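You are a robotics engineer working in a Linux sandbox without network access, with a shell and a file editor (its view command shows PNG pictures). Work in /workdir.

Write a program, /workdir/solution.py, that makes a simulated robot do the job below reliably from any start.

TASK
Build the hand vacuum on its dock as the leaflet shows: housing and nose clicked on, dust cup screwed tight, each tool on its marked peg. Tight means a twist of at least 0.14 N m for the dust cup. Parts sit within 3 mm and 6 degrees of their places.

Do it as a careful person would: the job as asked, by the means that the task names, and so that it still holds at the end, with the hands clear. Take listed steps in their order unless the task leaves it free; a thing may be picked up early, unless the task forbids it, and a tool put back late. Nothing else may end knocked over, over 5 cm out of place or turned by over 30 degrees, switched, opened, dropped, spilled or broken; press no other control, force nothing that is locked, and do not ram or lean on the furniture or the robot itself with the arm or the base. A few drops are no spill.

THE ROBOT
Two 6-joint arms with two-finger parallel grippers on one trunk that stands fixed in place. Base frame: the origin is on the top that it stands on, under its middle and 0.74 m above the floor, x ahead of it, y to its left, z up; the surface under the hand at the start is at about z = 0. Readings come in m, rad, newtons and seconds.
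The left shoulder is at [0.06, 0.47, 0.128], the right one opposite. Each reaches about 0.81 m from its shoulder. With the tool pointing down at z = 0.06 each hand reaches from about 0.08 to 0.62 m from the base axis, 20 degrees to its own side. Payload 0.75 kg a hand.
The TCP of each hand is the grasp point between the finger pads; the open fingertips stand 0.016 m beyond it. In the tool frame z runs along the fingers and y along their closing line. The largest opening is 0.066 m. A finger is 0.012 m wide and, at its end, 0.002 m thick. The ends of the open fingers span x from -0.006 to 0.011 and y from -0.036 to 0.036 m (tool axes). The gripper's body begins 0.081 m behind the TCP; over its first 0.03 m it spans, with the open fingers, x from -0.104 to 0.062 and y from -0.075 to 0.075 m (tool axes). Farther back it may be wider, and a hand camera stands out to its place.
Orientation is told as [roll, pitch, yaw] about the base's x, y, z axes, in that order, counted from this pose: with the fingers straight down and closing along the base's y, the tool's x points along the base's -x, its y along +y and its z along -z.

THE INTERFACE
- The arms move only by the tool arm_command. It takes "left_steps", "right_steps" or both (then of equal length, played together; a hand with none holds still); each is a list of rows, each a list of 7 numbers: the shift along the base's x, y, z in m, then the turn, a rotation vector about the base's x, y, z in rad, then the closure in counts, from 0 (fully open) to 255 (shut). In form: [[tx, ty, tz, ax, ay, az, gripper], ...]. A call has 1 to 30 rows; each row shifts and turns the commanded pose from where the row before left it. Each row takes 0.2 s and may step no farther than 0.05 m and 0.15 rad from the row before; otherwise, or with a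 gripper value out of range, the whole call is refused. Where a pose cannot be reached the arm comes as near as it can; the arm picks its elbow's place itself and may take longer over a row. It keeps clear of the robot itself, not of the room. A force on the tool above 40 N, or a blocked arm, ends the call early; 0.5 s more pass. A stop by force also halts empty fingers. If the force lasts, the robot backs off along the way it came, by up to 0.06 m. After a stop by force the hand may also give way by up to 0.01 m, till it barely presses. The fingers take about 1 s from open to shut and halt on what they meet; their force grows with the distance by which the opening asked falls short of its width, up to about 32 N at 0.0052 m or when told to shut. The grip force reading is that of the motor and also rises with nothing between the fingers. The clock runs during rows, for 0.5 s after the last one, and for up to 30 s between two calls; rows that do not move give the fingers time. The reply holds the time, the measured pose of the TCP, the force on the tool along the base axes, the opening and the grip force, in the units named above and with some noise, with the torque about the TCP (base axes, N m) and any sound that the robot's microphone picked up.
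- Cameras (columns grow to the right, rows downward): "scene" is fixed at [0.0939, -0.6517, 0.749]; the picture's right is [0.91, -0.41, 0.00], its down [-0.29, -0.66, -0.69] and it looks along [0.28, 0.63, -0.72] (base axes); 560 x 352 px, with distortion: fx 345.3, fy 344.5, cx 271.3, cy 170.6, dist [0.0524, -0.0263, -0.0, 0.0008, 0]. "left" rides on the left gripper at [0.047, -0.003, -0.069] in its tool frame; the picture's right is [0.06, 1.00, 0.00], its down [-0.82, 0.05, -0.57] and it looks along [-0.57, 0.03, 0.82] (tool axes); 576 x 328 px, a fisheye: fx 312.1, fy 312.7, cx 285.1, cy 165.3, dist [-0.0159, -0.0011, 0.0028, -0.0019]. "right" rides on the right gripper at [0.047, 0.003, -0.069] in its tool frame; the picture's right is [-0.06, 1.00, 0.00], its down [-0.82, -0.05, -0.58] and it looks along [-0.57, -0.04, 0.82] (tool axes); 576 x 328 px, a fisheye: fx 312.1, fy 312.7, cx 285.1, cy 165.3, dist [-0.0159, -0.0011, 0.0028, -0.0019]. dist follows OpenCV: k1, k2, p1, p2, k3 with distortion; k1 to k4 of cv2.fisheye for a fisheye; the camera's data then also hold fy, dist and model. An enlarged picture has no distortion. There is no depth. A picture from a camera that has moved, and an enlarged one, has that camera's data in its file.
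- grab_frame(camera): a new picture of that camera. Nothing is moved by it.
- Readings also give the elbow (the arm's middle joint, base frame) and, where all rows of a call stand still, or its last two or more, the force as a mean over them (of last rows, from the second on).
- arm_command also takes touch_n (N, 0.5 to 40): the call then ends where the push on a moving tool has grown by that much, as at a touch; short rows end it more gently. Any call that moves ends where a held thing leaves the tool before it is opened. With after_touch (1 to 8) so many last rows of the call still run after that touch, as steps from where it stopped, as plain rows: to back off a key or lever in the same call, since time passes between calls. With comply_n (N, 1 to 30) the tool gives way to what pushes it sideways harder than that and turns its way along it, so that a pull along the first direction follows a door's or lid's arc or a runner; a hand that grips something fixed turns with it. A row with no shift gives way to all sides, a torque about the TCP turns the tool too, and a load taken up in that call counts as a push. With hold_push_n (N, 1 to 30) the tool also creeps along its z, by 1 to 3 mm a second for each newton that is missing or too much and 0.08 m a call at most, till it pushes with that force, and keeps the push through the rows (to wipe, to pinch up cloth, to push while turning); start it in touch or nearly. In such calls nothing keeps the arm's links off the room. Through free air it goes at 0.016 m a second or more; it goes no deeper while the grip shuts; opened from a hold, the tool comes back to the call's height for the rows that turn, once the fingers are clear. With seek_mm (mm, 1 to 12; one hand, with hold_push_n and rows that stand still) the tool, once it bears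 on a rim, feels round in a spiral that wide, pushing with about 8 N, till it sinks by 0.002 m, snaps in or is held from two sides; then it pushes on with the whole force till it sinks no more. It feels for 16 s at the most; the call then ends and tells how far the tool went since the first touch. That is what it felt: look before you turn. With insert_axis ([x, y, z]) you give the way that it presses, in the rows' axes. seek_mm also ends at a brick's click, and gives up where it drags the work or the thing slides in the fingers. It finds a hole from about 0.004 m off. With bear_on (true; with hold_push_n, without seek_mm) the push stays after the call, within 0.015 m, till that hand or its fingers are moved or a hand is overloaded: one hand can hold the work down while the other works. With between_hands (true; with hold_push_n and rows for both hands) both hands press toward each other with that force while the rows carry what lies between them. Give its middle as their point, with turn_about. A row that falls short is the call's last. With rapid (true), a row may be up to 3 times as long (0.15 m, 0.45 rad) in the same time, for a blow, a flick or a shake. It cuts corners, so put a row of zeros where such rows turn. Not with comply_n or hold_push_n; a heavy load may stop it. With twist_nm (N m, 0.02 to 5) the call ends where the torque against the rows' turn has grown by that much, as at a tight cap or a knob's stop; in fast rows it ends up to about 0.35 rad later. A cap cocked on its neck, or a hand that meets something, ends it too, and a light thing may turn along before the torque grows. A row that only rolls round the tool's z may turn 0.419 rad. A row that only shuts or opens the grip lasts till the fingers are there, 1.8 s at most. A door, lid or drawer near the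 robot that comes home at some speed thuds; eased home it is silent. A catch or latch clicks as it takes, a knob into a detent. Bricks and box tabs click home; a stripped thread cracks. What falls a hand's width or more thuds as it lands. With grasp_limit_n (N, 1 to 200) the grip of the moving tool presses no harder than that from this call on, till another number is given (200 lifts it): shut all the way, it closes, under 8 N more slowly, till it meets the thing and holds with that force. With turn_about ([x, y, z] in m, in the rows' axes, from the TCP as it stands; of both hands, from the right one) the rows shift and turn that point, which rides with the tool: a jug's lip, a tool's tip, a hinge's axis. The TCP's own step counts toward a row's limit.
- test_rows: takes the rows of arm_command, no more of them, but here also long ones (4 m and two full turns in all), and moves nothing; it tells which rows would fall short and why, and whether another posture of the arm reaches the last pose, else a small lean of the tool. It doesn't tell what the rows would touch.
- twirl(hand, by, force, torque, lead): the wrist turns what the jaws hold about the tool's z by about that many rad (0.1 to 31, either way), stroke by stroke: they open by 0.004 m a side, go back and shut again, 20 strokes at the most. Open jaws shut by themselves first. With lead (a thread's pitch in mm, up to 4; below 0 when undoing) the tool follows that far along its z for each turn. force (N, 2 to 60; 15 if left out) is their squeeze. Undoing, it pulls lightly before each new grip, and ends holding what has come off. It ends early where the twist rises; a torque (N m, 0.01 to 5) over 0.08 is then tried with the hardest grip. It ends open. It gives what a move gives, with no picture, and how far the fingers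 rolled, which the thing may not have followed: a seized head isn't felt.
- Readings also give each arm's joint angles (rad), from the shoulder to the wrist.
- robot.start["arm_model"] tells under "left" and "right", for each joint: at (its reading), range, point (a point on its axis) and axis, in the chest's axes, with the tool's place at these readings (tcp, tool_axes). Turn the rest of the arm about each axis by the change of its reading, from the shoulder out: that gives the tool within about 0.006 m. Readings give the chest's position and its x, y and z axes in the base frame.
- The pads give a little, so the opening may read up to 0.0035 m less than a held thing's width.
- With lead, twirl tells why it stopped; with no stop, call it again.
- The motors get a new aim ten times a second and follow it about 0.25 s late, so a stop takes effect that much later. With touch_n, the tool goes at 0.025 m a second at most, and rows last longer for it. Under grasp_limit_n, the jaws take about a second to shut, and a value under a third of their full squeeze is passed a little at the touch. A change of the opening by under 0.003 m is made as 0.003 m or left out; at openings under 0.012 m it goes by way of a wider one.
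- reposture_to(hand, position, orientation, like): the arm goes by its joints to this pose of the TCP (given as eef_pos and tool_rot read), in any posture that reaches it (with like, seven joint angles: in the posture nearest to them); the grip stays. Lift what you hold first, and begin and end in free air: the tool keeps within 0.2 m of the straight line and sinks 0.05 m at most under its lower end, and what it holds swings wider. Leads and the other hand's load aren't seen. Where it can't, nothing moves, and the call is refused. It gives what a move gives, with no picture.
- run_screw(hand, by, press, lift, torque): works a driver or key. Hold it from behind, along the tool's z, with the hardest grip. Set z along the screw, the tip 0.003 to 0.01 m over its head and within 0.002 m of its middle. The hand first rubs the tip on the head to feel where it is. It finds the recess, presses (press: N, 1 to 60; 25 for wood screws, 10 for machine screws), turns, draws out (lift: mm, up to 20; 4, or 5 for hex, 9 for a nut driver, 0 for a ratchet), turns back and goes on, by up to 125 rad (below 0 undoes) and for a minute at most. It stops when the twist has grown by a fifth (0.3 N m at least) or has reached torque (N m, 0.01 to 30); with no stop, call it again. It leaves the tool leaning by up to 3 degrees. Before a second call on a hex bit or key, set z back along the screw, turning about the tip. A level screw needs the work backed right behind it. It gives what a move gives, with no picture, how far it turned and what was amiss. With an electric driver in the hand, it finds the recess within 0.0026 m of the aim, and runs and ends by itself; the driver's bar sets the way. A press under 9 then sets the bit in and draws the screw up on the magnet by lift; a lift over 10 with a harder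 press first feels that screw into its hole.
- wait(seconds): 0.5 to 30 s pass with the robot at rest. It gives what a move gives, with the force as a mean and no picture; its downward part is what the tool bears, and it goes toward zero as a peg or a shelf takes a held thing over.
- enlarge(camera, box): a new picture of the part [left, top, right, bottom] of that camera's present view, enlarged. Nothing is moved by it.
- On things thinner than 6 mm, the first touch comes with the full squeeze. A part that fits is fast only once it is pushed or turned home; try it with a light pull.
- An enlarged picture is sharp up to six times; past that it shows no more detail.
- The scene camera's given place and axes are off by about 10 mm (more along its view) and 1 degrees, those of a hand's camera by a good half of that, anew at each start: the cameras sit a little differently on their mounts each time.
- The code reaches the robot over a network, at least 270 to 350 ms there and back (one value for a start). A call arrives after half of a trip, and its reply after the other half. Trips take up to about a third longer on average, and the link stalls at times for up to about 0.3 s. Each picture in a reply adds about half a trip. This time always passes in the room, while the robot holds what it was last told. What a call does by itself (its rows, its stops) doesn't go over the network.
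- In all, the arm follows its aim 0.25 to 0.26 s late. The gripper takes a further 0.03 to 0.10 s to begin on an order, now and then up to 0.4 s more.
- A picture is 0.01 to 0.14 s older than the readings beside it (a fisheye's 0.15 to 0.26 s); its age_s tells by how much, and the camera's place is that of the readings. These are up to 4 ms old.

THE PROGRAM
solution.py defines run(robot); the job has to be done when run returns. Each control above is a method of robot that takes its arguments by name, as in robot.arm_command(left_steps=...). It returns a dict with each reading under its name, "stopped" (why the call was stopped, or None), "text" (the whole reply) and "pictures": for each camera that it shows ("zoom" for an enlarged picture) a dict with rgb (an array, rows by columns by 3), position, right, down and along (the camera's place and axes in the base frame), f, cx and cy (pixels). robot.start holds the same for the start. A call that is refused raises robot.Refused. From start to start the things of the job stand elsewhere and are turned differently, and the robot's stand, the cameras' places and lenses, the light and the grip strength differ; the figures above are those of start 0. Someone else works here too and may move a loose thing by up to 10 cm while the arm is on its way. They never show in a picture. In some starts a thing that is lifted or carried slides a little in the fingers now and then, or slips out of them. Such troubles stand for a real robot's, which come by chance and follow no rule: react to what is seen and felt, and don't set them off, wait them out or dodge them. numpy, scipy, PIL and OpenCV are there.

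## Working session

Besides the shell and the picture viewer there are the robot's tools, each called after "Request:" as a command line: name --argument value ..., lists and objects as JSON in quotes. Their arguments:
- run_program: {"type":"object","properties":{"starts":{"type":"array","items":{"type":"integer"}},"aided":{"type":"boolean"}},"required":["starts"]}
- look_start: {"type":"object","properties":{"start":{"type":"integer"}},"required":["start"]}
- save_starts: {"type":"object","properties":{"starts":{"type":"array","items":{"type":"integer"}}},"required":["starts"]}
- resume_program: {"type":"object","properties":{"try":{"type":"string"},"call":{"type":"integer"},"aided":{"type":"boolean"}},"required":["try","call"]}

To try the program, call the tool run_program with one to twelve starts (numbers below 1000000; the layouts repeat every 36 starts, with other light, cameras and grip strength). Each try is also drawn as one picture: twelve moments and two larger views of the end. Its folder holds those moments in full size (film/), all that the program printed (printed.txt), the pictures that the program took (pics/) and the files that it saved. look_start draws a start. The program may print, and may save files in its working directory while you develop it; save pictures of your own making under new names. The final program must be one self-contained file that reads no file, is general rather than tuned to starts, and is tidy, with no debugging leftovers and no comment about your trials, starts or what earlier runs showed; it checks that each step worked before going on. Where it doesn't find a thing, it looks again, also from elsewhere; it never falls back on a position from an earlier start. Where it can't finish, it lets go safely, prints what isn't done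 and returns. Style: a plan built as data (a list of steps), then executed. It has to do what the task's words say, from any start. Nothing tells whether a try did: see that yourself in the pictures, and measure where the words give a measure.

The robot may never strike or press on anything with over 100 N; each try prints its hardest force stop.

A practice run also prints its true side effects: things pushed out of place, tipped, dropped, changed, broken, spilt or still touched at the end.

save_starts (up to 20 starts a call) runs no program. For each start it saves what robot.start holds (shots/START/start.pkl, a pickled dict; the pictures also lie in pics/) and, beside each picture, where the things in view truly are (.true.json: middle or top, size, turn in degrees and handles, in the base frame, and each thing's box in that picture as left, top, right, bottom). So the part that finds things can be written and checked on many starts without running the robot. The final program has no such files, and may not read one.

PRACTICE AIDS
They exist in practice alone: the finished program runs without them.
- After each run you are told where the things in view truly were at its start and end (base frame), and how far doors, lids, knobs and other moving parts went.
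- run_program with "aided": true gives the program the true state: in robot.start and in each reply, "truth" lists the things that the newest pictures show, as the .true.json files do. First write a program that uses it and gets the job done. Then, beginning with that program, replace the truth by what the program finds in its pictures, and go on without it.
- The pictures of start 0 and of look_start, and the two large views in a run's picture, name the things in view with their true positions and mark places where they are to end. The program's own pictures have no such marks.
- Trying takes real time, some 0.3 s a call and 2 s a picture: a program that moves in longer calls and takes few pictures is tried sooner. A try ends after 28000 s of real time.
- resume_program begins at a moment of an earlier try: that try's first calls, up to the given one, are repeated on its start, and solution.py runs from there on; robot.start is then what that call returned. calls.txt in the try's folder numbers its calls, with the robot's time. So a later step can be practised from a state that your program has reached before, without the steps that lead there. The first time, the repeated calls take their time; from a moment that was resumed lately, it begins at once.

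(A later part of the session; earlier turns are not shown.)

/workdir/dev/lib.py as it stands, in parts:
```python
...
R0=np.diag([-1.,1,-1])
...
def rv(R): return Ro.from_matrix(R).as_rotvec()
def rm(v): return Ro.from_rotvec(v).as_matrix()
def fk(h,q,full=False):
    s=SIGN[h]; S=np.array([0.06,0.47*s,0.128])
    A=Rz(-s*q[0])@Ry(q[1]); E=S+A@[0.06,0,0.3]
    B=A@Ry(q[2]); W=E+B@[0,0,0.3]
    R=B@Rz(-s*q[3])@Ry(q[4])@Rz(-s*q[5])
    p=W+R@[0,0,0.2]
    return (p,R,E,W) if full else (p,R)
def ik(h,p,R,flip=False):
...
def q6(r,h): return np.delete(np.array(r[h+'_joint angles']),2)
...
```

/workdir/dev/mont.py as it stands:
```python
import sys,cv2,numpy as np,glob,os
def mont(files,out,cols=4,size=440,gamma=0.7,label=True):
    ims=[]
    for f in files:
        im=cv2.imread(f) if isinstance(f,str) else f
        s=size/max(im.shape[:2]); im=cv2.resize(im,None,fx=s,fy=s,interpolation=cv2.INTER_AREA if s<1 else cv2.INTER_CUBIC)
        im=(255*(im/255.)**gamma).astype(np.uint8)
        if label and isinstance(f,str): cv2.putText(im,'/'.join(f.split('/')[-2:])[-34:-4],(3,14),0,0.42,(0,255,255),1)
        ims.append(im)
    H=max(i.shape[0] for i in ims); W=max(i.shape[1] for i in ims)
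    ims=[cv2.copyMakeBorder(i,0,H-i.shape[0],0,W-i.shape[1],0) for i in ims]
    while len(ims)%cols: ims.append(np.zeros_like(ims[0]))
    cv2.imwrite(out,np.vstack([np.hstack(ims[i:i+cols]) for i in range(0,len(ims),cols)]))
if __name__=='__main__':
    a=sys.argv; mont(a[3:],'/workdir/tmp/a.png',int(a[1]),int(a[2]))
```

View /workdir/start0/pics/000_scene.png

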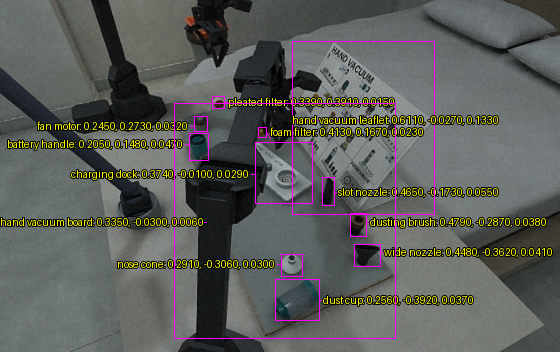

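```bash
cd /workdir; ls runs/006_start1 runs/006_start12 runs/007_start37 | head -120; cat solution.py; cat dev/fingfit.py; cat dev/calib_model.py; python3 -c "
import json;print(json.dumps(json.load(open('shots/0/pics/000_scene.true.json')))[:4000])"
```

```text
runs/006_start1:
calls.txt
film
film.png
log.pkl
pics
printed.txt
solution.py
v_fan00.pkl
v_fan00.png
v_fan01.pkl
v_fan01.png
v_fan02.pkl
v_fan02.png
v_fan_h0.pkl
v_fan_h0.png
v_fan_held.pkl
v_fan_held.png
v_fan_pre.pkl
v_fan_pre.png
v_pleated00.pkl
v_pleated00.png
v_pleated01.pkl
v_pleated01.png
v_pleated02.pkl
v_pleated02.png
v_pleated_h0.pkl
v_pleated_h0.png
v_pleated_held.pkl
v_pleated_held.png
v_pleated_pre.pkl
v_pleated_pre.png

runs/006_start12:
calls.txt
film
film.png
log.pkl
pics
printed.txt
solution.py
v_wide00.pkl
v_wide00.png
v_wide01.pkl
v_wide01.png
v_wide02.pkl
v_wide02.png
v_wide_h0.pkl
v_wide_h0.png
v_wide_held.pkl
v_wide_held.png
v_wide_pre.pkl
v_wide_pre.png

runs/007_start37:
calls.txt
film
film.png
log.pkl
pics
printed.txt
solution.py
v_fingleft0.pkl
v_fingleft0.png
v_fingleft120.pkl
v_fingleft120.png
v_fingleft180.pkl
v_fingleft180.png
v_fingleft255.pkl
v_fingleft255.png
v_fingleft60.pkl
v_fingleft60.png
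v_fingright0.pkl
v_fingright0.png
v_fingright120.pkl
v_fingright120.png
v_fingright180.pkl
v_fingright180.png
v_fingright255.pkl
v_fingright255.png
v_fingright60.pkl
v_fingright60.png
v_left00.pkl
v_left00.png
v_left01.pkl
v_left01.png
v_left02.pkl
v_left02.png
v_left03.pkl
v_left03.png
v_left04.pkl
v_left04.png
v_left04_0.pkl
v_left04_0.png
v_left04_1.pkl
v_left04_1.png
v_left04_2.pkl
v_left04_2.png
v_left04_3.pkl
v_left04_3.png
v_left04_4.pkl
v_left04_4.png
v_left04_5.pkl
v_left04_5.png
v_left04_6.pkl
v_left04_6.png
v_left04_7.pkl
v_left04_7.png
v_left05.pkl
v_left05.png
v_left06.pkl
v_left06.png
v_left07.pkl
v_left07.png
v_left08.pkl
v_left08.png
v_left09.pkl
v_left09.png
v_left10.pkl
v_left10.png
import sys,os; sys.path.insert(0,'/workdir/dev')
from lib import *
def run(robot):
    b=Bot(robot); t0=time.time(); st=int(os.getcwd().split('start')[-1]); rng=np.random.default_rng(st)
    T=truth(robot.start); P=np.array(T['charging dock']['centre'])
    park={h:(np.array([0.25,0.42*s,0.3]),tool(-0.5*s,0.2)) for h,s in SIGN.items()}
    for h in SIGN: b.jump(h,*park[h])
    for h,s in SIGN.items():
        n=0
        while n<22:
            hd=-s*rng.uniform(0.0,2.0); el=rng.uniform(0.45,1.45); dist=rng.uniform(0.25,0.4)
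            p,R=view(h,P,hd,el,dist,0.3); d=unit(P-p-R@CAMP[h]); Q=rm(d*rng.uniform(-1.2,1.2)*(n%2)); p=P+Q@(p-P); R=Q@R
            q=ik(h,p,R)
            if not ok(q,0.1) or p[2]<0.17 or p[0]>0.42 or p[0]<0.12 or (p-0.2*R[:,2])[0]>0.47: continue
            if b.jump(h,p,R) is None: continue
            b.call('wait',seconds=0.5)
            b.zoomat(f'{h}{n:02d}',h,P,0.14); n+=1
            if n in(5,11):
                for k,(dp,dr) in enumerate([([.01,0,0],[0,0,0]),([-.01,0,0],[0,0,0]),([0,.01,0],[0,0,0]),([0,-.01,0],[0,0,0]),([0,0,.01],[0,0,0]),([0,0,-.01],[0,0,0]),([0,0,0],[0,0,.1]),([0,0,0],[0,0,-.1])]):
                    b.rows(h,dp,dr,hold=2); b.zoomat(f'{h}{n-1:02d}_{k}',h,P,0.14)
            if n==15:
                for ax in range(3):
                    for sg in [1]*6+[-1]*6: b.rows(h,np.eye(3)[ax]*0.001*sg,[0,0,0],hold=1)
        b.jump(h,*park[h])
        for g in(0,60,120,180,255): b.setgrip(h,g); b.call('wait',seconds=0.5); b.snap(f'fing{h}{g}',h,[0,0,576,328]); b.snap(f'tips{h}{g}',h,[130,0,440,310])
        b.setgrip(h,0)
    b.save(); print('wall',round(time.time()-t0),b.n)
import sys,glob,pickle; sys.path.insert(0,'/workdir/dev')
from vis import *; import lib; from mont import mont
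from scipy.optimize import least_squares
MNT={(37,'left'):[3.9,-.5,7.8,-.4,-.3,-.3],(37,'right'):[-5.5,10.6,2.8,.1,.6,.5],(48,'left'):[4.3,.7,-11,.1,.1,-.4],(48,'right'):[3.7,2.5,2.6,-.1,-.4,-.8],
(55,'left'):[.6,-2.2,5.6,-.1,-.2,-.2],(55,'right'):[-5.2,1.1,8.7,-.2,.1,0],(56,'left'):[8,-2.8,-5,-.5,-.1,-1.6],(56,'right'):[1.4,-3.8,7,-1,-.5,-2.5]}
def camtool(pic,h):
    p,R=lib.fk(h,lib.q6(pic['read'],h)); return R.T@(pic['position']-p),R.T@Ro.from_matrix(lib.axes(pic)).as_matrix()
S={}
for (st,h),m in MNT.items():
    vs=[]
    for f in sorted(glob.glob(f'/workdir/runs/007_start{st}/v_[ft]i*{h}*.pkl')):
        pic=pickle.load(open(f,'rb')); w=pic['read'][h+'_grip_width']
        if w<0.005: continue
        v=View(pic); v.wd=w; v.name=f; vs.append(v)
    c,C=camtool(vs[0].pic,h); S[st,h]=dict(V=vs,c0=c+np.array(m[:3])*1e-3,C0=rm(np.radians(m[3:]))@C,x=np.zeros(6))
def setcam(s):
    for v in s['V']: v.p=s['c0']+s['x'][:3]; v.R=rm(s['x'][3:])@s['C0']
for s in S.values(): setcam(s)
V=S[37,'left']['V']; print([(v.name[-14:],v.wd) for v in V])
v0=[v for v in V if 'fingleft0' in v.name][0]; v1=[v for v in V if 'fingleft120' in v.name][0]
pk={'A':[(211,268),(347,276),(244,270),(316,274)],'B':[(214,284),(343,290),(245,286),(314,289)],'B2':[(112,520),(420,512),(181,522),(358,517)],'A2':[(75,343),(483,356),(100,343),(465,355)]}
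def place(P,sg,w): return P*[1,sg,1]+[0,sg*w/2,0]
G={}
for k,u in pk.items():
    r=least_squares(lambda P:np.concatenate([v.project(place(P,sg,v.wd))-q for (v,sg),q in zip([(v0,-1),(v0,1),(v1,-1),(v1,1)],u)]),np.zeros(3)); G[k]=r.x; print(k,(r.x*1e3).round(1),r.fun.round(0))
# lines: tip (A->B, inner face), far inner edge, near outer edge
L0=np.array([[G['A']*[1,0,1],G['B']*[1,0,1]],[G['B']*[1,0,1],G['B2']*[1,0,1]],[G['A'],G['A2']]]); L=L0.copy(); keys=list(S)
for reach in(14,10,7,5,4,3,2,2,2):
    N=18+6*len(S); A=np.zeros((N,N)); b=np.zeros(N); E=[]
    for j,k in enumerate(keys):
        s=S[k]; setcam(s)
        for v in s['V']:
            for sg in(1,-1):
                for i in range(3):
                    f=np.linspace(.15,.85,8) if i==0 else np.linspace(.04,.9,40); X=place(L[i,0]+f[:,None]*(L[i,1]-L[i,0]),sg,v.wd); u=v.project(X); t=unit(u[-1]-u[0]); ok=(u>4).all(1)&(u<571).all(1)
                    if not ok.any(): continue
                    X,u,f=X[ok],u[ok],f[ok]; nn=np.tile([-t[1],t[0]],(len(u),1)); r,e=match(v,u,nn,reach); g=jac(v,X,nn); J=np.zeros((len(u),N))
                    J[:,6*i:6*i+3]=g*[1,sg,1]*(1-f[:,None]); J[:,6*i+3:6*i+6]=g*[1,sg,1]*f[:,None]; J[:,18+6*j:24+6*j]=-np.c_[g,np.cross(X-v.p,g)]
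                    W=e**2/(1+(r/(0.4*reach))**2); A+=J.T@(W[:,None]*J); b+=J.T@(W*r); E.append(np.c_[r,e])
        w=np.array([1/.0007**2]*3+[1/.003**2]*2+[1/.02**2]); sl=slice(18+6*j,24+6*j); A[sl,sl]+=np.diag(w); b[sl]-=w*s['x']
    A[:18,:18]+=np.eye(18)/.002**2; b[:18]+=(L0-L).ravel()/.002**2; x=np.linalg.solve(A,b); L+=x[:18].reshape(3,2,3)
    for j,k in enumerate(keys): S[k]['x']+=x[18+6*j:24+6*j]
E=np.vstack(E); print('rms',np.sqrt((E[:,0]**2*E[:,1]).sum()/E[:,1].sum()),E[:,1].mean()); print((L*1e3).round(1).reshape(3,6))
for k,s in S.items(): print(k,(s['x'][:3]*1e3).round(1),np.degrees(s['x'][3:]).round(2))
pickle.dump({k:(s['c0']+s['x'][:3],rm(s['x'][3:])@s['C0']) for k,s in S.items()},open('/workdir/tmp/mounts.pkl','wb'))
import sys; sys.path.insert(0,'/workdir/dev')
from lib import *
from scipy.optimize import least_squares
def grav(h,q):
    # lever sums (unit weights at elbow, wrist, hand) about joints 2,3,4,5
    s=SIGN[h]; p,R,E,W=fk(h,q,True); S=np.array([0.06,0.47*s,0.128]); Hd=W+R@[0,0,0.08]; g=np.array([0,0,-1.])
    ay=Rz(-s*q[0])[:,1]; B=Rz(-s*q[0])@Ry(q[1]+q[2]); a4=-s*B[:,2]; a5=(B@Rz(-s*q[3]))[:,1]; a6=-s*R[:,2]
    t=lambda X,O,a: np.cross(X-O,g)@a
    return np.array([t(E,S,ay),t(W,E,ay),t(Hd,W,ay),t(Hd,W,a4),t(Hd,W,a5),t(W+0.05*R[:,0],W,a6)])
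def qread(o):
    h=o['cam']; r=o['read']; return q6(r,h)
def model(h,q,x,mode):
    g=grav(h,q); dq=x[:6].copy()
    if mode>=1:
        dq[1]+=x[12]*g[0]+x[13]*(g[1]+g[2]); dq[2]+=x[14]*(g[1]+g[2]); dq[3]+=x[15]*g[3]; dq[4]+=x[16]*g[4]; dq[5]+=x[17]*g[5]
    if mode>=2: dq+=x[18:24]*(q-[1,0,1.5,0,1.3,0])
    return fk(h,q+dq)
for st in(37,48,55,56):
    C=pickle.load(open(f'/workdir/tmp/cal{st}.pkl','rb'))
    for h in SIGN:
        O=[o for k,o in C.items() if o['cam']==h and '_' not in k]
        for o in O:
            q=qread(o); p,R=fk(h,q); o['q']=q; o['m']=R.T@(o['p_read']-p); o['M']=R.T@o['R_read']
        for mode in(0,1,2):
            def res(x):
                out=[]
                for o in O:
                    p,R=model(h,o['q'],x,mode); pc=p+R@(o['m']+x[6:9]); Rc=R@rm(x[9:12])@o['M']
                    P=np.array([.315,-.03,.03]); out+=[(Rc@o['R'].T@(P-o['p'])+pc-P)*1e3,np.degrees(rv(Rc@o['R'].T))*3]
                return np.concatenate(out+[x[:12]*10,x[12:18]*1,x[18:]*5])
            s=least_squares(res,np.zeros(24)); r=s.fun[:-24].reshape(-1,6); x=s.x
            print(st,h,mode,'rms mm %.2f deg %.3f'%(np.sqrt((r[:,:3]**2).mean()),np.sqrt((r[:,3:]**2).mean())/3),'off',np.degrees(x[:6]).round(1),'mnt',(x[6:9]*1e3).round(1),np.degrees(x[9:12]).round(1),x[12:18].round(3) if mode else '',x[18:].round(3) if mode>1 else '')
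{"time_s": 0.0, "things": [{"name": "charging dock", "centre": [0.374, -0.01, 0.029], "size": [0.24, 0.1, 0.034], "yaw": 107.0, "tilt": 0, "foot_top_z": [0.012, 0.046], "box": [255, 142, 312, 203]}, {"name": "battery handle", "centre": [0.205, 0.148, 0.047], "size": [0.05, 0.05, 0.07], "yaw": -112.0, "tilt": 0, "foot_top_z": [0.012, 0.082], "box": [189, 133, 208, 160]}, {"name": "fan motor", "centre": [0.245, 0.273, 0.032], "size": [0.041, 0.041, 0.04], "yaw": -54.0, "tilt": 0, "foot_top_z": [0.012, 0.052], "box": [194, 116, 207, 131]}, {"name": "foam filter", "centre": [0.413, 0.167, 0.023], "size": [0.037, 0.037, 0.022], "yaw": -151.0, "tilt": 0, "foot_top_z": [0.012, 0.034], "box": [258, 127, 266, 137]}, {"name": "pleated filter", "centre": [0.339, 0.391, 0.015], "size": [0.033, 0.033, 0.036], "yaw": -177.0, "tilt": 94, "foot_top_z": [-0.009, 0.039], "box": [212, 96, 224, 108]}, {"name": "mesh shroud", "centre": [0.234, -0.055, 0.038], "size": [0.043, 0.043, 0.052], "yaw": 13.0, "tilt": 0, "foot_top_z": [0.012, 0.064]}, {"name": "slot nozzle", "centre": [0.465, -0.173, 0.055], "size": [0.026, 0.026, 0.085], "yaw": -172.0, "tilt": 0, "foot_top_z": [0.012, 0.097], "box": [322, 177, 334, 205]}, {"name": "dusting brush", "centre": [0.479, -0.287, 0.038], "size": [0.034, 0.034, 0.052], "yaw": 177.0, "tilt": 0, "foot_top_z": [0.012, 0.064], "box": [350, 213, 366, 236]}, {"name": "wide nozzle", "centre": [0.448, -0.362, 0.041], "size": [0.026, 0.056, 0.058], "yaw": 59.0, "tilt": 0, "foot_top_z": [0.012, 0.07], "box": [354, 244, 380, 266]}, {"name": "motor housing", "centre": [0.424, 0.263, 0.037], "size": [0.05, 0.05, 0.082], "yaw": -27.0, "tilt": 90, "foot_top_z": [0.012, 0.062]}, {"name": "dust cup", "centre": [0.256, -0.392, 0.037], "size": [0.05, 0.05, 0.087], "yaw": 170.0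, "tilt": 90, "foot_top_z": [0.012, 0.062], "box": [275, 279, 319, 320]}, {"name": "nose cone", "centre": [0.291, -0.306, 0.03], "size": [0.048, 0.048, 0.036], "yaw": 12.0, "tilt": 0, "foot_top_z": [0.012, 0.048], "box": [281, 254, 302, 276]}, {"name": "hand vacuum board", "centre": [0.335, -0.03, 0.006], "size": [0.78, 0.32, 0.012], "yaw": -90.0, "tilt": 0, "foot_top_z": [0.0, 0.012], "box": [174, 103, 395, 338]}, {"name": "hand vacuum leaflet", "centre": [0.611, -0.027, 0.133], "size": [0.42, 0.193, 0.265], "yaw": -90.0, "tilt": 0, "foot_top_z": [0.0, 0.265], "box": [292, 41, 434, 214]}]}
```

```bash
cd /workdir; ls runs/006_start*/*.png | grep -v film | sed 's/runs\///' | tr '\n' ' '; python3 dev/mont.py 3 576 runs/007_start37/v_fingleft0.png runs/007_start37/v_fingleft120.png runs/007_start37/v_tipsleft180.png runs/006_start1/v_fan_held.png runs/006_start1/v_fan01.png runs/006_start1/v_fan_h0.png
```

```text
006_start1/v_fan00.png 006_start1/v_fan01.png 006_start1/v_fan02.png 006_start1/v_fan_h0.png 006_start1/v_fan_held.png 006_start1/v_fan_pre.png 006_start1/v_pleated00.png 006_start1/v_pleated01.png 006_start1/v_pleated02.png 006_start1/v_pleated_h0.png 006_start1/v_pleated_held.png 006_start1/v_pleated_pre.png 006_start12/v_wide00.png 006_start12/v_wide01.png 006_start12/v_wide02.png 006_start12/v_wide_h0.png 006_start12/v_wide_held.png 006_start12/v_wide_pre.png 006_start13/v_dock0.png 006_start13/v_dock1.png 006_start13/v_dock2.png 006_start13/v_dock3.png 006_start13/v_dock4.png 006_start13/v_dock5.png 006_start13/v_dock6.png 006_start13/v_dock7.png 006_start13/v_dock8.png 006_start13/v_leaf0.png 006_start13/v_leaf1.png 006_start13/v_leaf2.png 006_start13/v_leaf4.png 006_start13/v_leaf5.png 006_start18/v_dusting00.png 006_start18/v_dusting01.png 006_start18/v_dusting02.png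 006_start18/v_dusting_h0.png 006_start18/v_dusting_held.png 006_start18/v_dusting_pre.png 006_start18/v_slot00.png 006_start18/v_slot01.png 006_start18/v_slot02.png 006_start18/v_slot_h0.png 006_start18/v_slot_held.png 006_start18/v_slot_pre.png 006_start19/v_battery00.png 006_start19/v_battery01.png 006_start19/v_battery02.png 006_start19/v_battery_h0.png 006_start19/v_battery_held.png 006_start19/v_battery_pre.png 006_start19/v_foam00.png 006_start19/v_foam01.png 006_start19/v_foam02.png 006_start19/v_foam_h0.png 006_start19/v_foam_held.png 006_start19/v_foam_pre.png 006_start23/v_motor00.png 006_start23/v_motor02.png 006_start23/v_motor10.png 006_start23/v_motor11.png 006_start23/v_motor12.png 006_start23/v_motor_h0.png 006_start23/v_motor_h1.png 006_start23/v_motor_held.png 006_start23/v_motor_pre.png 006_start23/v_nose00.png 006_start23/v_nose01.png 006_start23/v_nose02.png 006_start23/v_nose_h0.png 006_start23/v_nose_held.png 006_start23/v_nose_pre.png 006_start30/v_dust00.png 006_start30/v_dust02.png 006_start30/v_dust10.png 006_start30/v_dust11.png 006_start30/v_dust12.png 006_start30/v_dust_h0.png 006_start30/v_dust_h1.png 006_start30/v_dust_held.png 006_start30/v_dust_pre.png 006_start30/v_mesh00.png 006_start30/v_mesh01.png 006_start30/v_mesh02.png 006_start30/v_mesh_h0.png 006_start30/v_mesh_held.png 006_start30/v_mesh_pre.png 
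```

View /workdir/tmp/a.png

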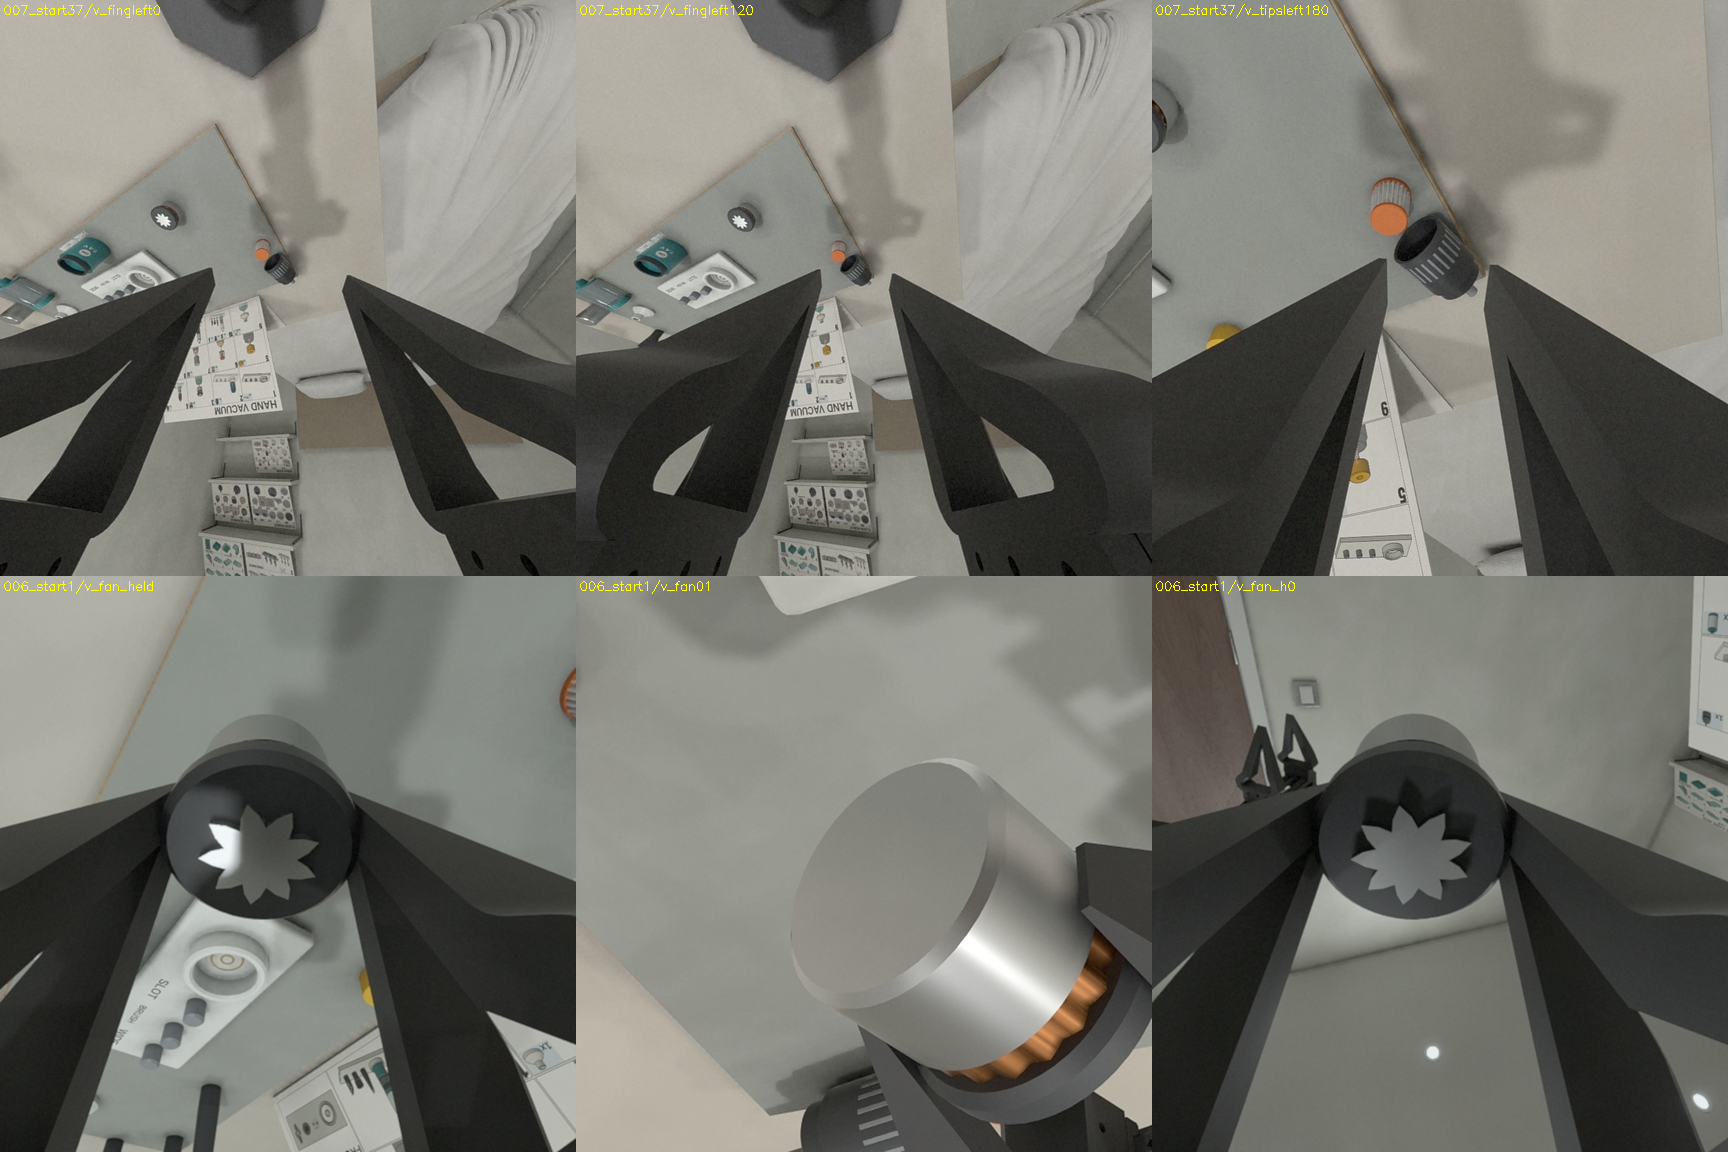

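```bash
cd /workdir; python3 - <<'E'
import cv2,sys
sys.path.insert(0,'dev'); from mont import mont
fs=[f'runs/006_start13/v_leaf{i}.png' for i in (0,1,2,4,5)]+['runs/006_start13/v_dock1.png']
mont([cv2.imread(f)[::-1,::-1].copy() for f in fs],'tmp/a.png',3,576)
E
```

```text
(no output)
```

View /workdir/tmp/a.png

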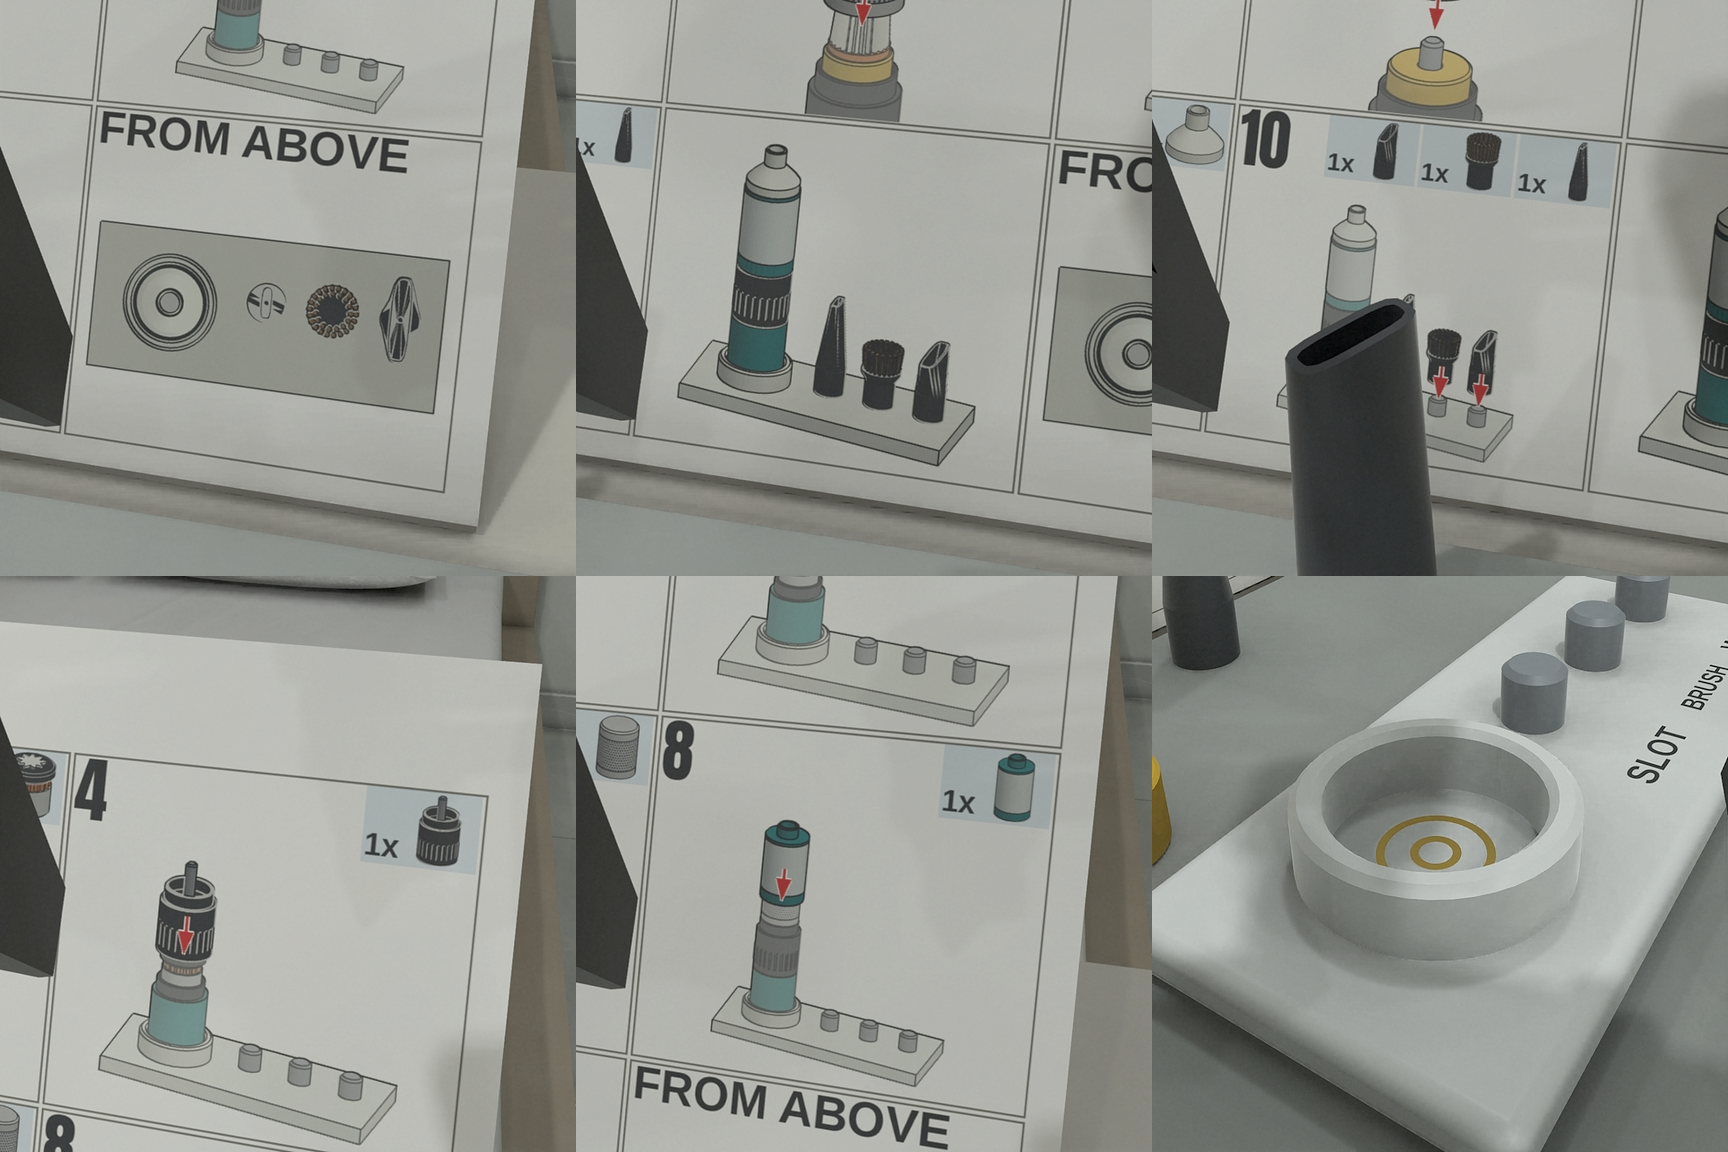

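```bash
cd /workdir; cat > dev/fric.py <<'E'
import sys; sys.path.insert(0,'/workdir/dev')
from lib import *
def jacob(h,q):
    J=np.zeros((6,6)); p,R=fk(h,q)
    for i in range(6):
        d=np.zeros(6); d[i]=1e-5; p2,R2=fk(h,q+d); J[:3,i]=(p2-p)/1e-5; J[3:,i]=rv(R2@R.T)/1e-5
    return J
def load(f):
    L=pickle.load(open(f,'rb')); cmd={}; out=[]
    for name,k,r in L:
        if name=='reposture_to':
            h=k['hand']; cmd[h]=(np.array(k['position']),Ro.from_euler('xyz',k['orientation']).as_matrix()@R0)
        elif name=='arm_command':
            h='left' if 'left_steps' in k else 'right'
            for row in k[h+'_steps']: cmd[h]=(cmd[h][0]+row[:3],rm(row[3:6])@cmd[h][1])
        elif name!='wait': continue
        q=q6(r,h); qc=ik(h,*cmd[h],flip=q[4]<0); F=np.r_[r[h+'_contact_force'],r[h+'_moment']]
        out.append((name,h,q,qc,jacob(h,q).T@F,F,r['t'],np.array(r[h+'_eef_pos'])-cmd[h][0]))
    return out
if __name__=='__main__':
    O=load('/workdir/runs/007_start37/log.pkl')
    np.set_printoptions(precision=2,suppress=True,linewidth=200,floatmode='fixed')
    for o in O[2:95]: print(o[0][:4],'%.1f'%o[6],((o[3]-o[2])*1e3).round(0).astype(int),o[4],o[5][:3].round(1),(o[2]*1e3).astype(int))
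E
python3 dev/fric.py
```

```text
repo 6.5 [  2  -9 -19   0  -3  -6] [-0.15  0.54  0.98 -0.07  0.61  0.03] [-1.20  2.60 -1.40] [1035  440 1077   54 1517 -365]
wait 8.0 [  0 -11 -17   0  -1  -6] [-0.18  0.42  1.25 -0.10  0.92  0.05] [-1.90  3.90 -1.30] [1037  442 1075   54 1515 -365]
repo 11.1 [  7 -20   1  -7  -4  15] [-0.17 -0.19 -0.83 -0.13 -0.44 -0.03] [ 1.10 -1.80  1.40] [1306 -243 1770  -94 1075 1637]
wait 12.4 [  4 -17  -4   0  -2   4] [ 0.02  0.44 -0.00  0.04 -0.20  0.02] [ 0.40 -1.40 -0.60] [1309 -246 1775 -101 1073 1648]
repo 14.9 [  5  -9   5 -14  -2  -4] [-0.34 -0.25  0.01 -0.09  0.13  0.02] [0.80 0.70 0.40] [1707  -31 1855 -688 1162 1464]
wait 16.3 [  5  -9   5 -13  -4  -4] [-0.18 -0.23 -0.36 -0.07 -0.09  0.08] [ 0.40 -0.60  0.60] [1707  -31 1855 -689 1164 1464]
repo 18.8 [ -1  -9 -20   5   0  -9] [ 0.43 -0.14  0.64  0.17  0.60  0.04] [-2.20  2.50 -0.20] [1114  408 1133   42 1445  984]
wait 20.1 [ -1  -9 -16   3   0  -9] [-0.12  0.56  1.15 -0.05  0.70  0.03] [-1.30  3.20 -1.60] [1114  408 1129   44 1445  984]
repo 22.5 [  3 -32  -2   1  -1 -10] [-0.02 -0.35 -1.14 -0.02 -0.81  0.02] [ 1.70 -3.40  1.50] [1114  314 1152  -19 1531  113]
wait 23.9 [  3 -32  -2   1  -1 -10] [ 0.04 -0.32 -0.81  0.03 -0.53  0.03] [ 1.00 -2.30  1.20] [1114  314 1152  -19 1531  113]
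arm_ 25.9 [ -7 -14 -21   4   1 -11] [ 0.25 -0.26  0.68  0.12  0.71  0.03] [-2.20  3.00 -0.30] [1103  314 1145  -19 1538   94]
arm_ 28.1 [  5 -30  -5   1  -2   0] [-0.21  0.03 -0.50 -0.09 -0.45  0.00] [ 1.40 -1.80  0.40] [1112  312 1155  -19 1532  103]
arm_ 30.1 [ -6 -31  -1   2  -3 -10] [ 0.40 -0.03 -1.03  0.17 -0.81  0.02] [ 1.10 -4.20  1.10] [1112  278 1203  -19 1517  103]
arm_ 32.2 [  5  -8 -23   1   3  -2] [-0.14  0.42  1.02 -0.06  0.65 -0.01] [-1.10  2.90 -1.60] [1112  290 1173  -19 1527  105]
arm_ 34.4 [  5  -6 -22   1   1  -1] [-0.30  0.73  1.34 -0.11  0.78  0.04] [-1.10  3.40 -2.40] [1112  295 1129  -19 1566  103]
arm_ 36.5 [  3 -13   0   1  -4   0] [ 0.08 -0.65 -0.79  0.03 -0.30  0.01] [ 0.50 -1.40  1.80] [1114  295 1150  -19 1534  103]
arm_ 38.6 [  8 -10  -7  -5   3   8] [ 0.01 -0.42 -0.36  0.03 -0.11 -0.04] [ 0.20 -0.20  0.90] [1117  295 1154  -33 1531  202]
arm_ 40.7 [ -2 -13  -7  -1   5  -7] [ 0.03 -0.25 -0.51  0.00 -0.27  0.01] [ 0.60 -1.40  1.00] [1119  295 1157  -17 1525  110]
repo 43.2 [ -4  -7 -24   4   7   8] [-0.04  0.24  0.79 -0.16  0.57 -0.02] [-1.40  2.60 -1.40] [ 916  337 1051  323 1616  925]
wait 44.5 [ -4 -10 -17   2  -2   4] [-0.10  0.09  0.89 -0.19  0.77 -0.04] [-1.70  3.50 -1.30] [ 916  340 1044  325 1625  929]
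repo 47.6 [ -7 -28  -1   2   1  -7] [ 0.07 -0.27 -1.21  0.25 -0.79  0.03] [ 2.30 -3.10  1.70] [ 735  119 1403  328 1421 -972]
wait 49.0 [ -7 -28  -3   2   1  -7] [-0.19 -0.21 -0.78  0.04 -0.48  0.01] [ 1.80 -1.50  1.20] [ 735  119 1405  328 1421 -972]
repo 52.1 [  6 -11 -17   1  -2  11] [-0.28  0.34  1.00 -0.25  0.83 -0.02] [-1.50  3.80 -2.10] [ 916  379  878  314 1765  967]
wait 53.5 [  6 -11 -15   1  -2   9] [-0.22  0.36  0.86 -0.23  0.66 -0.07] [-1.20  3.20 -2.00] [ 916  379  876  314 1765  969]
repo 56.3 [  7 -29   7 -12  -9  11] [-0.16 -0.03 -0.37 -0.16 -0.16 -0.01] [ 0.60 -1.30  0.40] [1709  -37 1892 -702 1145 1447]
wait 57.7 [  7 -28   5 -11  -7  11] [-0.00 -0.07 -0.74 -0.21 -0.38 -0.02] [ 0.40 -2.40  0.70] [1709  -38 1894 -703 1143 1447]
repo 60.1 [  2 -22  -9  -4  -2  -4] [ 0.03  0.32  0.41  0.14  0.05 -0.00] [-0.10  0.40 -1.10] [1710 -129 1897 -705 1274  539]
wait 61.5 [  2 -22  -7  -4  -6  -4] [0.10 0.05 0.35 0.17 0.14 0.03] [-0.50  1.10 -0.60] [1710 -129 1895 -705 1278  539]
repo 64.3 [ -4 -21  -1   2  -5   3] [ 0.36  0.10 -0.59  0.22 -0.34  0.03] [ 0.30 -2.50  0.30] [ 962 -290 2061  188  829 -342]
wait 65.6 [ -4 -20  -1   2  -5   3] [ 0.14  0.06 -0.56  0.08 -0.34 -0.03] [ 0.80 -1.90  0.30] [ 962 -291 2061  188  829 -342]
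arm_ 67.7 [ -4  -5 -18   3  -1  -3] [0.28 0.10 0.86 0.06 0.47 0.01] [-1.90  1.60 -0.90] [ 932 -286 2061  209  829 -377]
arm_ 69.9 [  7 -20  -1   0  -5   5] [-0.02  0.30 -0.03  0.01 -0.11 -0.01] [ 0.70 -0.90 -0.50] [ 951 -291 2061  190  829 -344]
arm_ 72.0 [ -8 -19   2   4  -2 -10] [-0.17 -0.03 -0.44 -0.04 -0.29  0.01] [ 1.00 -0.90  0.30] [ 944 -319 2082  201  834 -358]
arm_ 74.1 [  5  -6 -19   0  -7   5] [-0.00  0.02  0.73 -0.08  0.45 -0.03] [-1.10  2.00 -0.50] [ 953 -305 2079  190  831 -344]
arm_ 76.2 [  5 -11 -20  -1  -2   4] [ 0.23  0.23  0.52  0.02  0.20 -0.03] [-0.90  0.40 -1.00] [ 953 -305 2051  185  860 -335]
arm_ 78.2 [ 5 -6  1  5 -9 -4] [-0.33 -0.23 -0.47 -0.11 -0.25 -0.01] [ 1.10 -0.10  0.70] [ 953 -305 2059  185  833 -335]
arm_ 80.2 [  6 -13  -4  -2  -2   5] [-0.39 -0.11 -0.38 -0.13 -0.22 -0.01] [ 1.40 -0.10  0.40] [ 995 -305 2070   86  808 -154]
arm_ 82.3 [ -5  -6 -10   0   0   0] [ 0.15 -0.36 -0.24  0.08  0.01  0.01] [-0.60  0.20  0.90] [ 963 -305 2070  190  824 -339]
repo 85.8 [  7  -6 -23  -8   7  10] [-0.36  0.13  0.66  0.04  0.42 -0.00] [ 0.20  2.20 -0.50] [1485  248 1538 -527 1127 2128]
wait 87.2 [  7  -8 -19  -8   3   5] [-0.21  0.13  0.59  0.05  0.34 -0.02] [ 0.00  1.90 -0.50] [1485  250 1534 -527 1131 2133]
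repo 89.5 [  8 -29   0  -6   2  -1] [ 0.18  0.24 -0.78 -0.10 -0.68  0.04] [ 0.40 -3.40 -0.20] [1529  103 1672 -527 1164 1237]
wait 90.9 [  6 -27  -2  -6   2  -1] [ 0.01  0.03 -0.82 -0.24 -0.56 -0.03] [ 0.80 -3.00  0.40] [1531  101 1674 -527 1164 1237]
repo 94.2 [ -6  -9 -19   8   1  -8] [-0.11  0.54  1.27 -0.11  0.74  0.05] [-1.80  3.10 -1.80] [ 981  264 1292   80 1365 -887]
wait 95.5 [ -4 -10 -15   6  -1  -7] [-0.06  0.37  0.73 -0.09  0.42 -0.05] [-0.80  1.70 -1.10] [ 979  265 1288   82 1367 -888]
repo 97.8 [  8 -26 -14  -2  -2  14] [-0.20  0.70  0.63 -0.11  0.16 -0.05] [ 0.10  0.90 -1.90] [ 986  267  993   66 1758 -360]
wait 99.1 [  6 -26 -12   1  -3   7] [ 0.09  0.43  0.43  0.01  0.17 -0.03] [-0.40  0.40 -1.10] [ 988  267  991   63 1759 -353]
arm_ 101.0 [  4 -24 -15   1  -4   5] [-0.21  0.33  0.48 -0.09  0.27  0.00] [-0.20  1.20 -1.10] [ 988  267  990   63 1761 -353]
arm_ 102.3 [  2 -19 -12   1  -5   3] [-0.26 -0.10  0.46 -0.13  0.49 -0.04] [-0.70  2.40 -0.70] [ 988  265  984   63 1763 -353]
arm_ 103.5 [  0 -19 -11   2  -6   1] [0.37 0.74 1.05 0.10 0.54 0.01] [-2.00  1.60 -2.60] [ 988  267  979   63 1765 -353]
arm_ 104.8 [ -2 -16 -14   2  -4  -1] [ 0.44  0.83  0.89  0.18  0.31 -0.00] [-1.60  0.70 -2.50] [ 988  267  979   63 1765 -353]
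arm_ 106.2 [ -4 -14 -15   2  -3  -2] [0.10 0.52 1.09 0.03 0.70 0.02] [-2.00  2.70 -2.50] [ 988  267  976   63 1765 -353]
arm_ 107.5 [ -6 -13 -12   3  -5  -4] [-0.07  0.50  1.21 -0.08  0.80  0.06] [-2.10  3.40 -2.80] [ 988  269  969   63 1768 -353]
arm_ 108.7 [ -4 -16  -8   2  -6  -2] [-0.13  0.22  0.36 -0.05  0.22  0.03] [-0.30  0.90 -0.80] [ 988  269  969   63 1768 -353]
arm_ 110.0 [ -2 -18  -4   2  -7  -1] [0.21 0.32 0.35 0.06 0.14 0.01] [-0.70  0.20 -0.90] [ 988  269  969   63 1768 -353]
arm_ 111.3 [  0 -21  -1   2  -9   1] [ 0.07 -0.37 -0.12  0.05  0.08 -0.04] [-0.40  0.50  0.50] [ 988  269  969   63 1768 -353]
arm_ 112.7 [  2 -23   3   1  -8   3] [-0.23  0.16 -0.39 -0.10 -0.42 -0.02] [ 1.70 -1.70  0.70] [ 988  269  969   63 1766 -353]
arm_ 114.0 [  4 -26   6   1  -8   5] [-0.40 -0.44 -0.86 -0.14 -0.55  0.00] [ 2.10 -1.70  2.00] [ 988  269  969   63 1765 -353]
arm_ 115.3 [  6 -26   9   1  -9   5] [ 0.45 -0.18 -0.61  0.22 -0.46 -0.04] [ 0.40 -2.40  1.30] [ 988  267  970   63 1765 -351]
arm_ 116.7 [  5 -30   5   1  -7   4] [-0.49 -0.73 -1.08 -0.15 -0.56 -0.00] [ 2.30 -1.60  2.70] [ 988  267  979   63 1761 -351]
arm_ 118.0 [  3 -31  -1   1  -5   2] [-0.25 -0.04 -0.82 -0.09 -0.73  0.04] [ 2.30 -2.80  1.50] [ 988  265  990   63 1758 -351]
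arm_ 119.4 [  2 -32   1   1  -7   1] [-0.51  0.25 -0.79 -0.20 -0.86 -0.01] [ 3.30 -3.10  1.20] [ 988  262  993   63 1758 -351]
arm_ 120.7 [  1 -31   3   2  -6  -1] [-0.02  0.01 -1.02  0.05 -0.94 -0.00] [ 2.50 -3.90  1.80] [ 988  258  997   63 1756 -351]
arm_ 121.9 [ -1 -35   7   2  -8  -2] [-0.07 -0.24 -1.08 -0.01 -0.87 -0.00] [ 2.30 -3.40  2.10] [ 988  258  998   63 1756 -351]
arm_ 123.2 [ -2 -32   3   2  -7  -3] [-0.17 -0.25 -1.02  0.02 -0.77  0.07] [ 2.20 -3.10  2.10] [ 988  251 1006   63 1754 -351]
arm_ 124.5 [ -1 -28  -4   2  -6  -2] [-0.11 -0.24 -0.67 -0.01 -0.47  0.04] [ 1.30 -1.80  1.40] [ 988  251 1008   63 1754 -351]
arm_ 125.8 [  1 -23  -9   2  -4  -1] [-0.01  0.43  0.09 -0.02 -0.17  0.01] [ 0.50 -0.80 -0.60] [ 988  250 1008   63 1754 -351]
arm_ 127.2 [  2 -20 -13   1  -5   1] [ 0.17  0.38  0.70  0.03  0.40 -0.03] [-1.30  1.50 -1.70] [ 988  250 1006   63 1756 -351]
arm_ 128.5 [  3 -16 -18   1  -3   2] [-0.16  0.37  0.50 -0.09  0.24 -0.04] [-0.20  1.20 -1.30] [ 988  250 1006   63 1756 -351]
arm_ 129.8 [  3 -13 -16   1  -4   4] [ 0.03  0.06  0.69 -0.01  0.58 -0.01] [-1.60  2.50 -1.40] [ 990  250 1000   63 1758 -351]
arm_ 131.1 [  4 -12  -9   1  -7   5] [-0.14  0.23  0.78 -0.04  0.60 -0.04] [-1.10  2.60 -1.60] [ 990  253  988   63 1763 -351]
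arm_ 132.4 [  4 -10 -13   1  -3   5] [ 0.24  0.84  1.09  0.08  0.49 -0.03] [-1.60  1.70 -2.90] [ 990  253  986   63 1763 -351]
arm_ 133.7 [  4 -11 -12   1  -4   3] [0.15 0.41 1.03 0.06 0.68 0.01] [-2.10  2.70 -2.40] [ 990  255  979   63 1768 -349]
arm_ 135.1 [  4 -11 -16   1  -1   4] [-0.06  0.84  1.31 -0.04  0.74 -0.01] [-1.60  2.90 -3.20] [ 990  257  977   63 1770 -349]
arm_ 136.3 [  4  -9 -15   1  -2   4] [ 0.38  0.60  1.20  0.16  0.77 -0.03] [-2.50  2.60 -2.80] [ 990  257  970   63 1775 -349]
arm_ 137.7 [  4  -9 -16   1  -3   4] [ 0.32  0.60  1.13  0.10  0.71 -0.01] [-2.30  2.40 -2.70] [ 990  258  965   63 1780 -349]
arm_ 139.0 [  4 -13 -11   1  -5   5] [-0.14  0.25  0.95 -0.06  0.76  0.00] [-1.60  3.20 -2.00] [ 990  264  953   63 1787 -349]
arm_ 140.3 [  4 -15  -4   1 -10   4] [-0.20  0.19  0.25 -0.07  0.16 -0.03] [ 0.20  0.70 -0.50] [ 990  264  953   63 1787 -349]
arm_ 141.6 [  3 -16   2   1 -11   4] [-0.31  0.06  0.25 -0.14  0.23 -0.05] [ 0.20  1.20 -0.40] [ 991  264  953   63 1784 -349]
arm_ 142.8 [  3 -18   5   1  -8   4] [-0.33 -0.60 -0.75 -0.11 -0.31 -0.02] [ 1.50 -0.90  2.10] [ 991  264  956   63 1777 -349]
arm_ 144.2 [  3 -20   5   1  -9   3] [ 0.01 -0.32 -0.58  0.01 -0.31  0.00] [ 0.90 -1.50  1.60] [ 991  264  962   63 1773 -349]
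arm_ 145.5 [  3 -21  10   1 -12   3] [-0.26 -0.81 -0.85 -0.07 -0.30 -0.01] [ 1.20 -0.80  2.40] [ 991  264  963   63 1772 -349]
arm_ 146.8 [  3 -23   3   1  -7   3] [-0.39 -0.49 -0.80 -0.15 -0.44 -0.03] [ 1.90 -1.30  2.00] [ 991  264  976   63 1763 -349]
repo 149.0 [ -7 -29   0  10  -5  -6] [ 0.15 -0.04 -0.83  0.23 -0.52  0.01] [ 1.70 -2.60  0.40] [  691   187  1625   541  1093 -1773]
wait 150.3 [ -7 -29   0   8  -3  -6] [-0.45 -0.33 -0.65 -0.01 -0.33 -0.00] [ 1.60 -0.40  0.90] [  691   187  1625   543  1091 -1773]
repo 153.0 [  8  -6 -21  -7   2  11] [ 0.01  0.70  1.21 -0.00  0.77 -0.04] [-1.90  3.30 -2.70] [1006  394  878   56 1778 -393]
wait 154.5 [  6  -8 -19   2   2   4] [-0.01  0.63  1.13 -0.05  0.77 -0.08] [-1.70  3.20 -2.40] [1008  396  876   47 1778 -386]
repo 157.3 [ -6 -27   2   8  -4  -1] [-0.22 -0.12 -0.90  0.20 -0.51  0.00] [ 2.20 -1.70  0.60] [  562    40  1887   744  1079 -1140]
wait 158.7 [ -6 -25   1   8  -4  -1] [-0.54 -0.31 -1.20  0.22 -0.67  0.03] [ 2.90 -1.50  1.10] [  562    38  1888   744  1079 -1140]
repo 161.0 [  9 -20   2 -12  -8  21] [-0.05  0.08 -0.47  0.01 -0.26 -0.01] [ 1.10 -1.40  0.30] [ 916 -377 2190  276  731 -449]
wait 162.5 [  9 -17  -2  -5  -3  12] [-0.20  0.15 -0.49 -0.06 -0.35 -0.04] [ 1.70 -1.40  0.00] [ 916 -380 2194  269  726 -440]
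repo 165.6 [  5  -6 -23  -1   3  -6] [0.40 0.49 1.17 0.18 0.86 0.04] [-2.90  2.60 -2.40] [  972   290   948    -2  1658 -1489]
wait 167.0 [  5  -7 -19  -1   1  -6] [-0.23  0.67  1.15 -0.06  0.73  0.01] [-1.40  2.90 -2.60] [  972   291   944    -2  1660 -1489]
repo 170.7 [  6 -31   1  -7  -1   7] [-0.05 -0.82 -1.26 -0.23 -0.53 -0.01] [ 0.90 -2.40  2.10] [1414  223 1504 -398 1213 1086]
```

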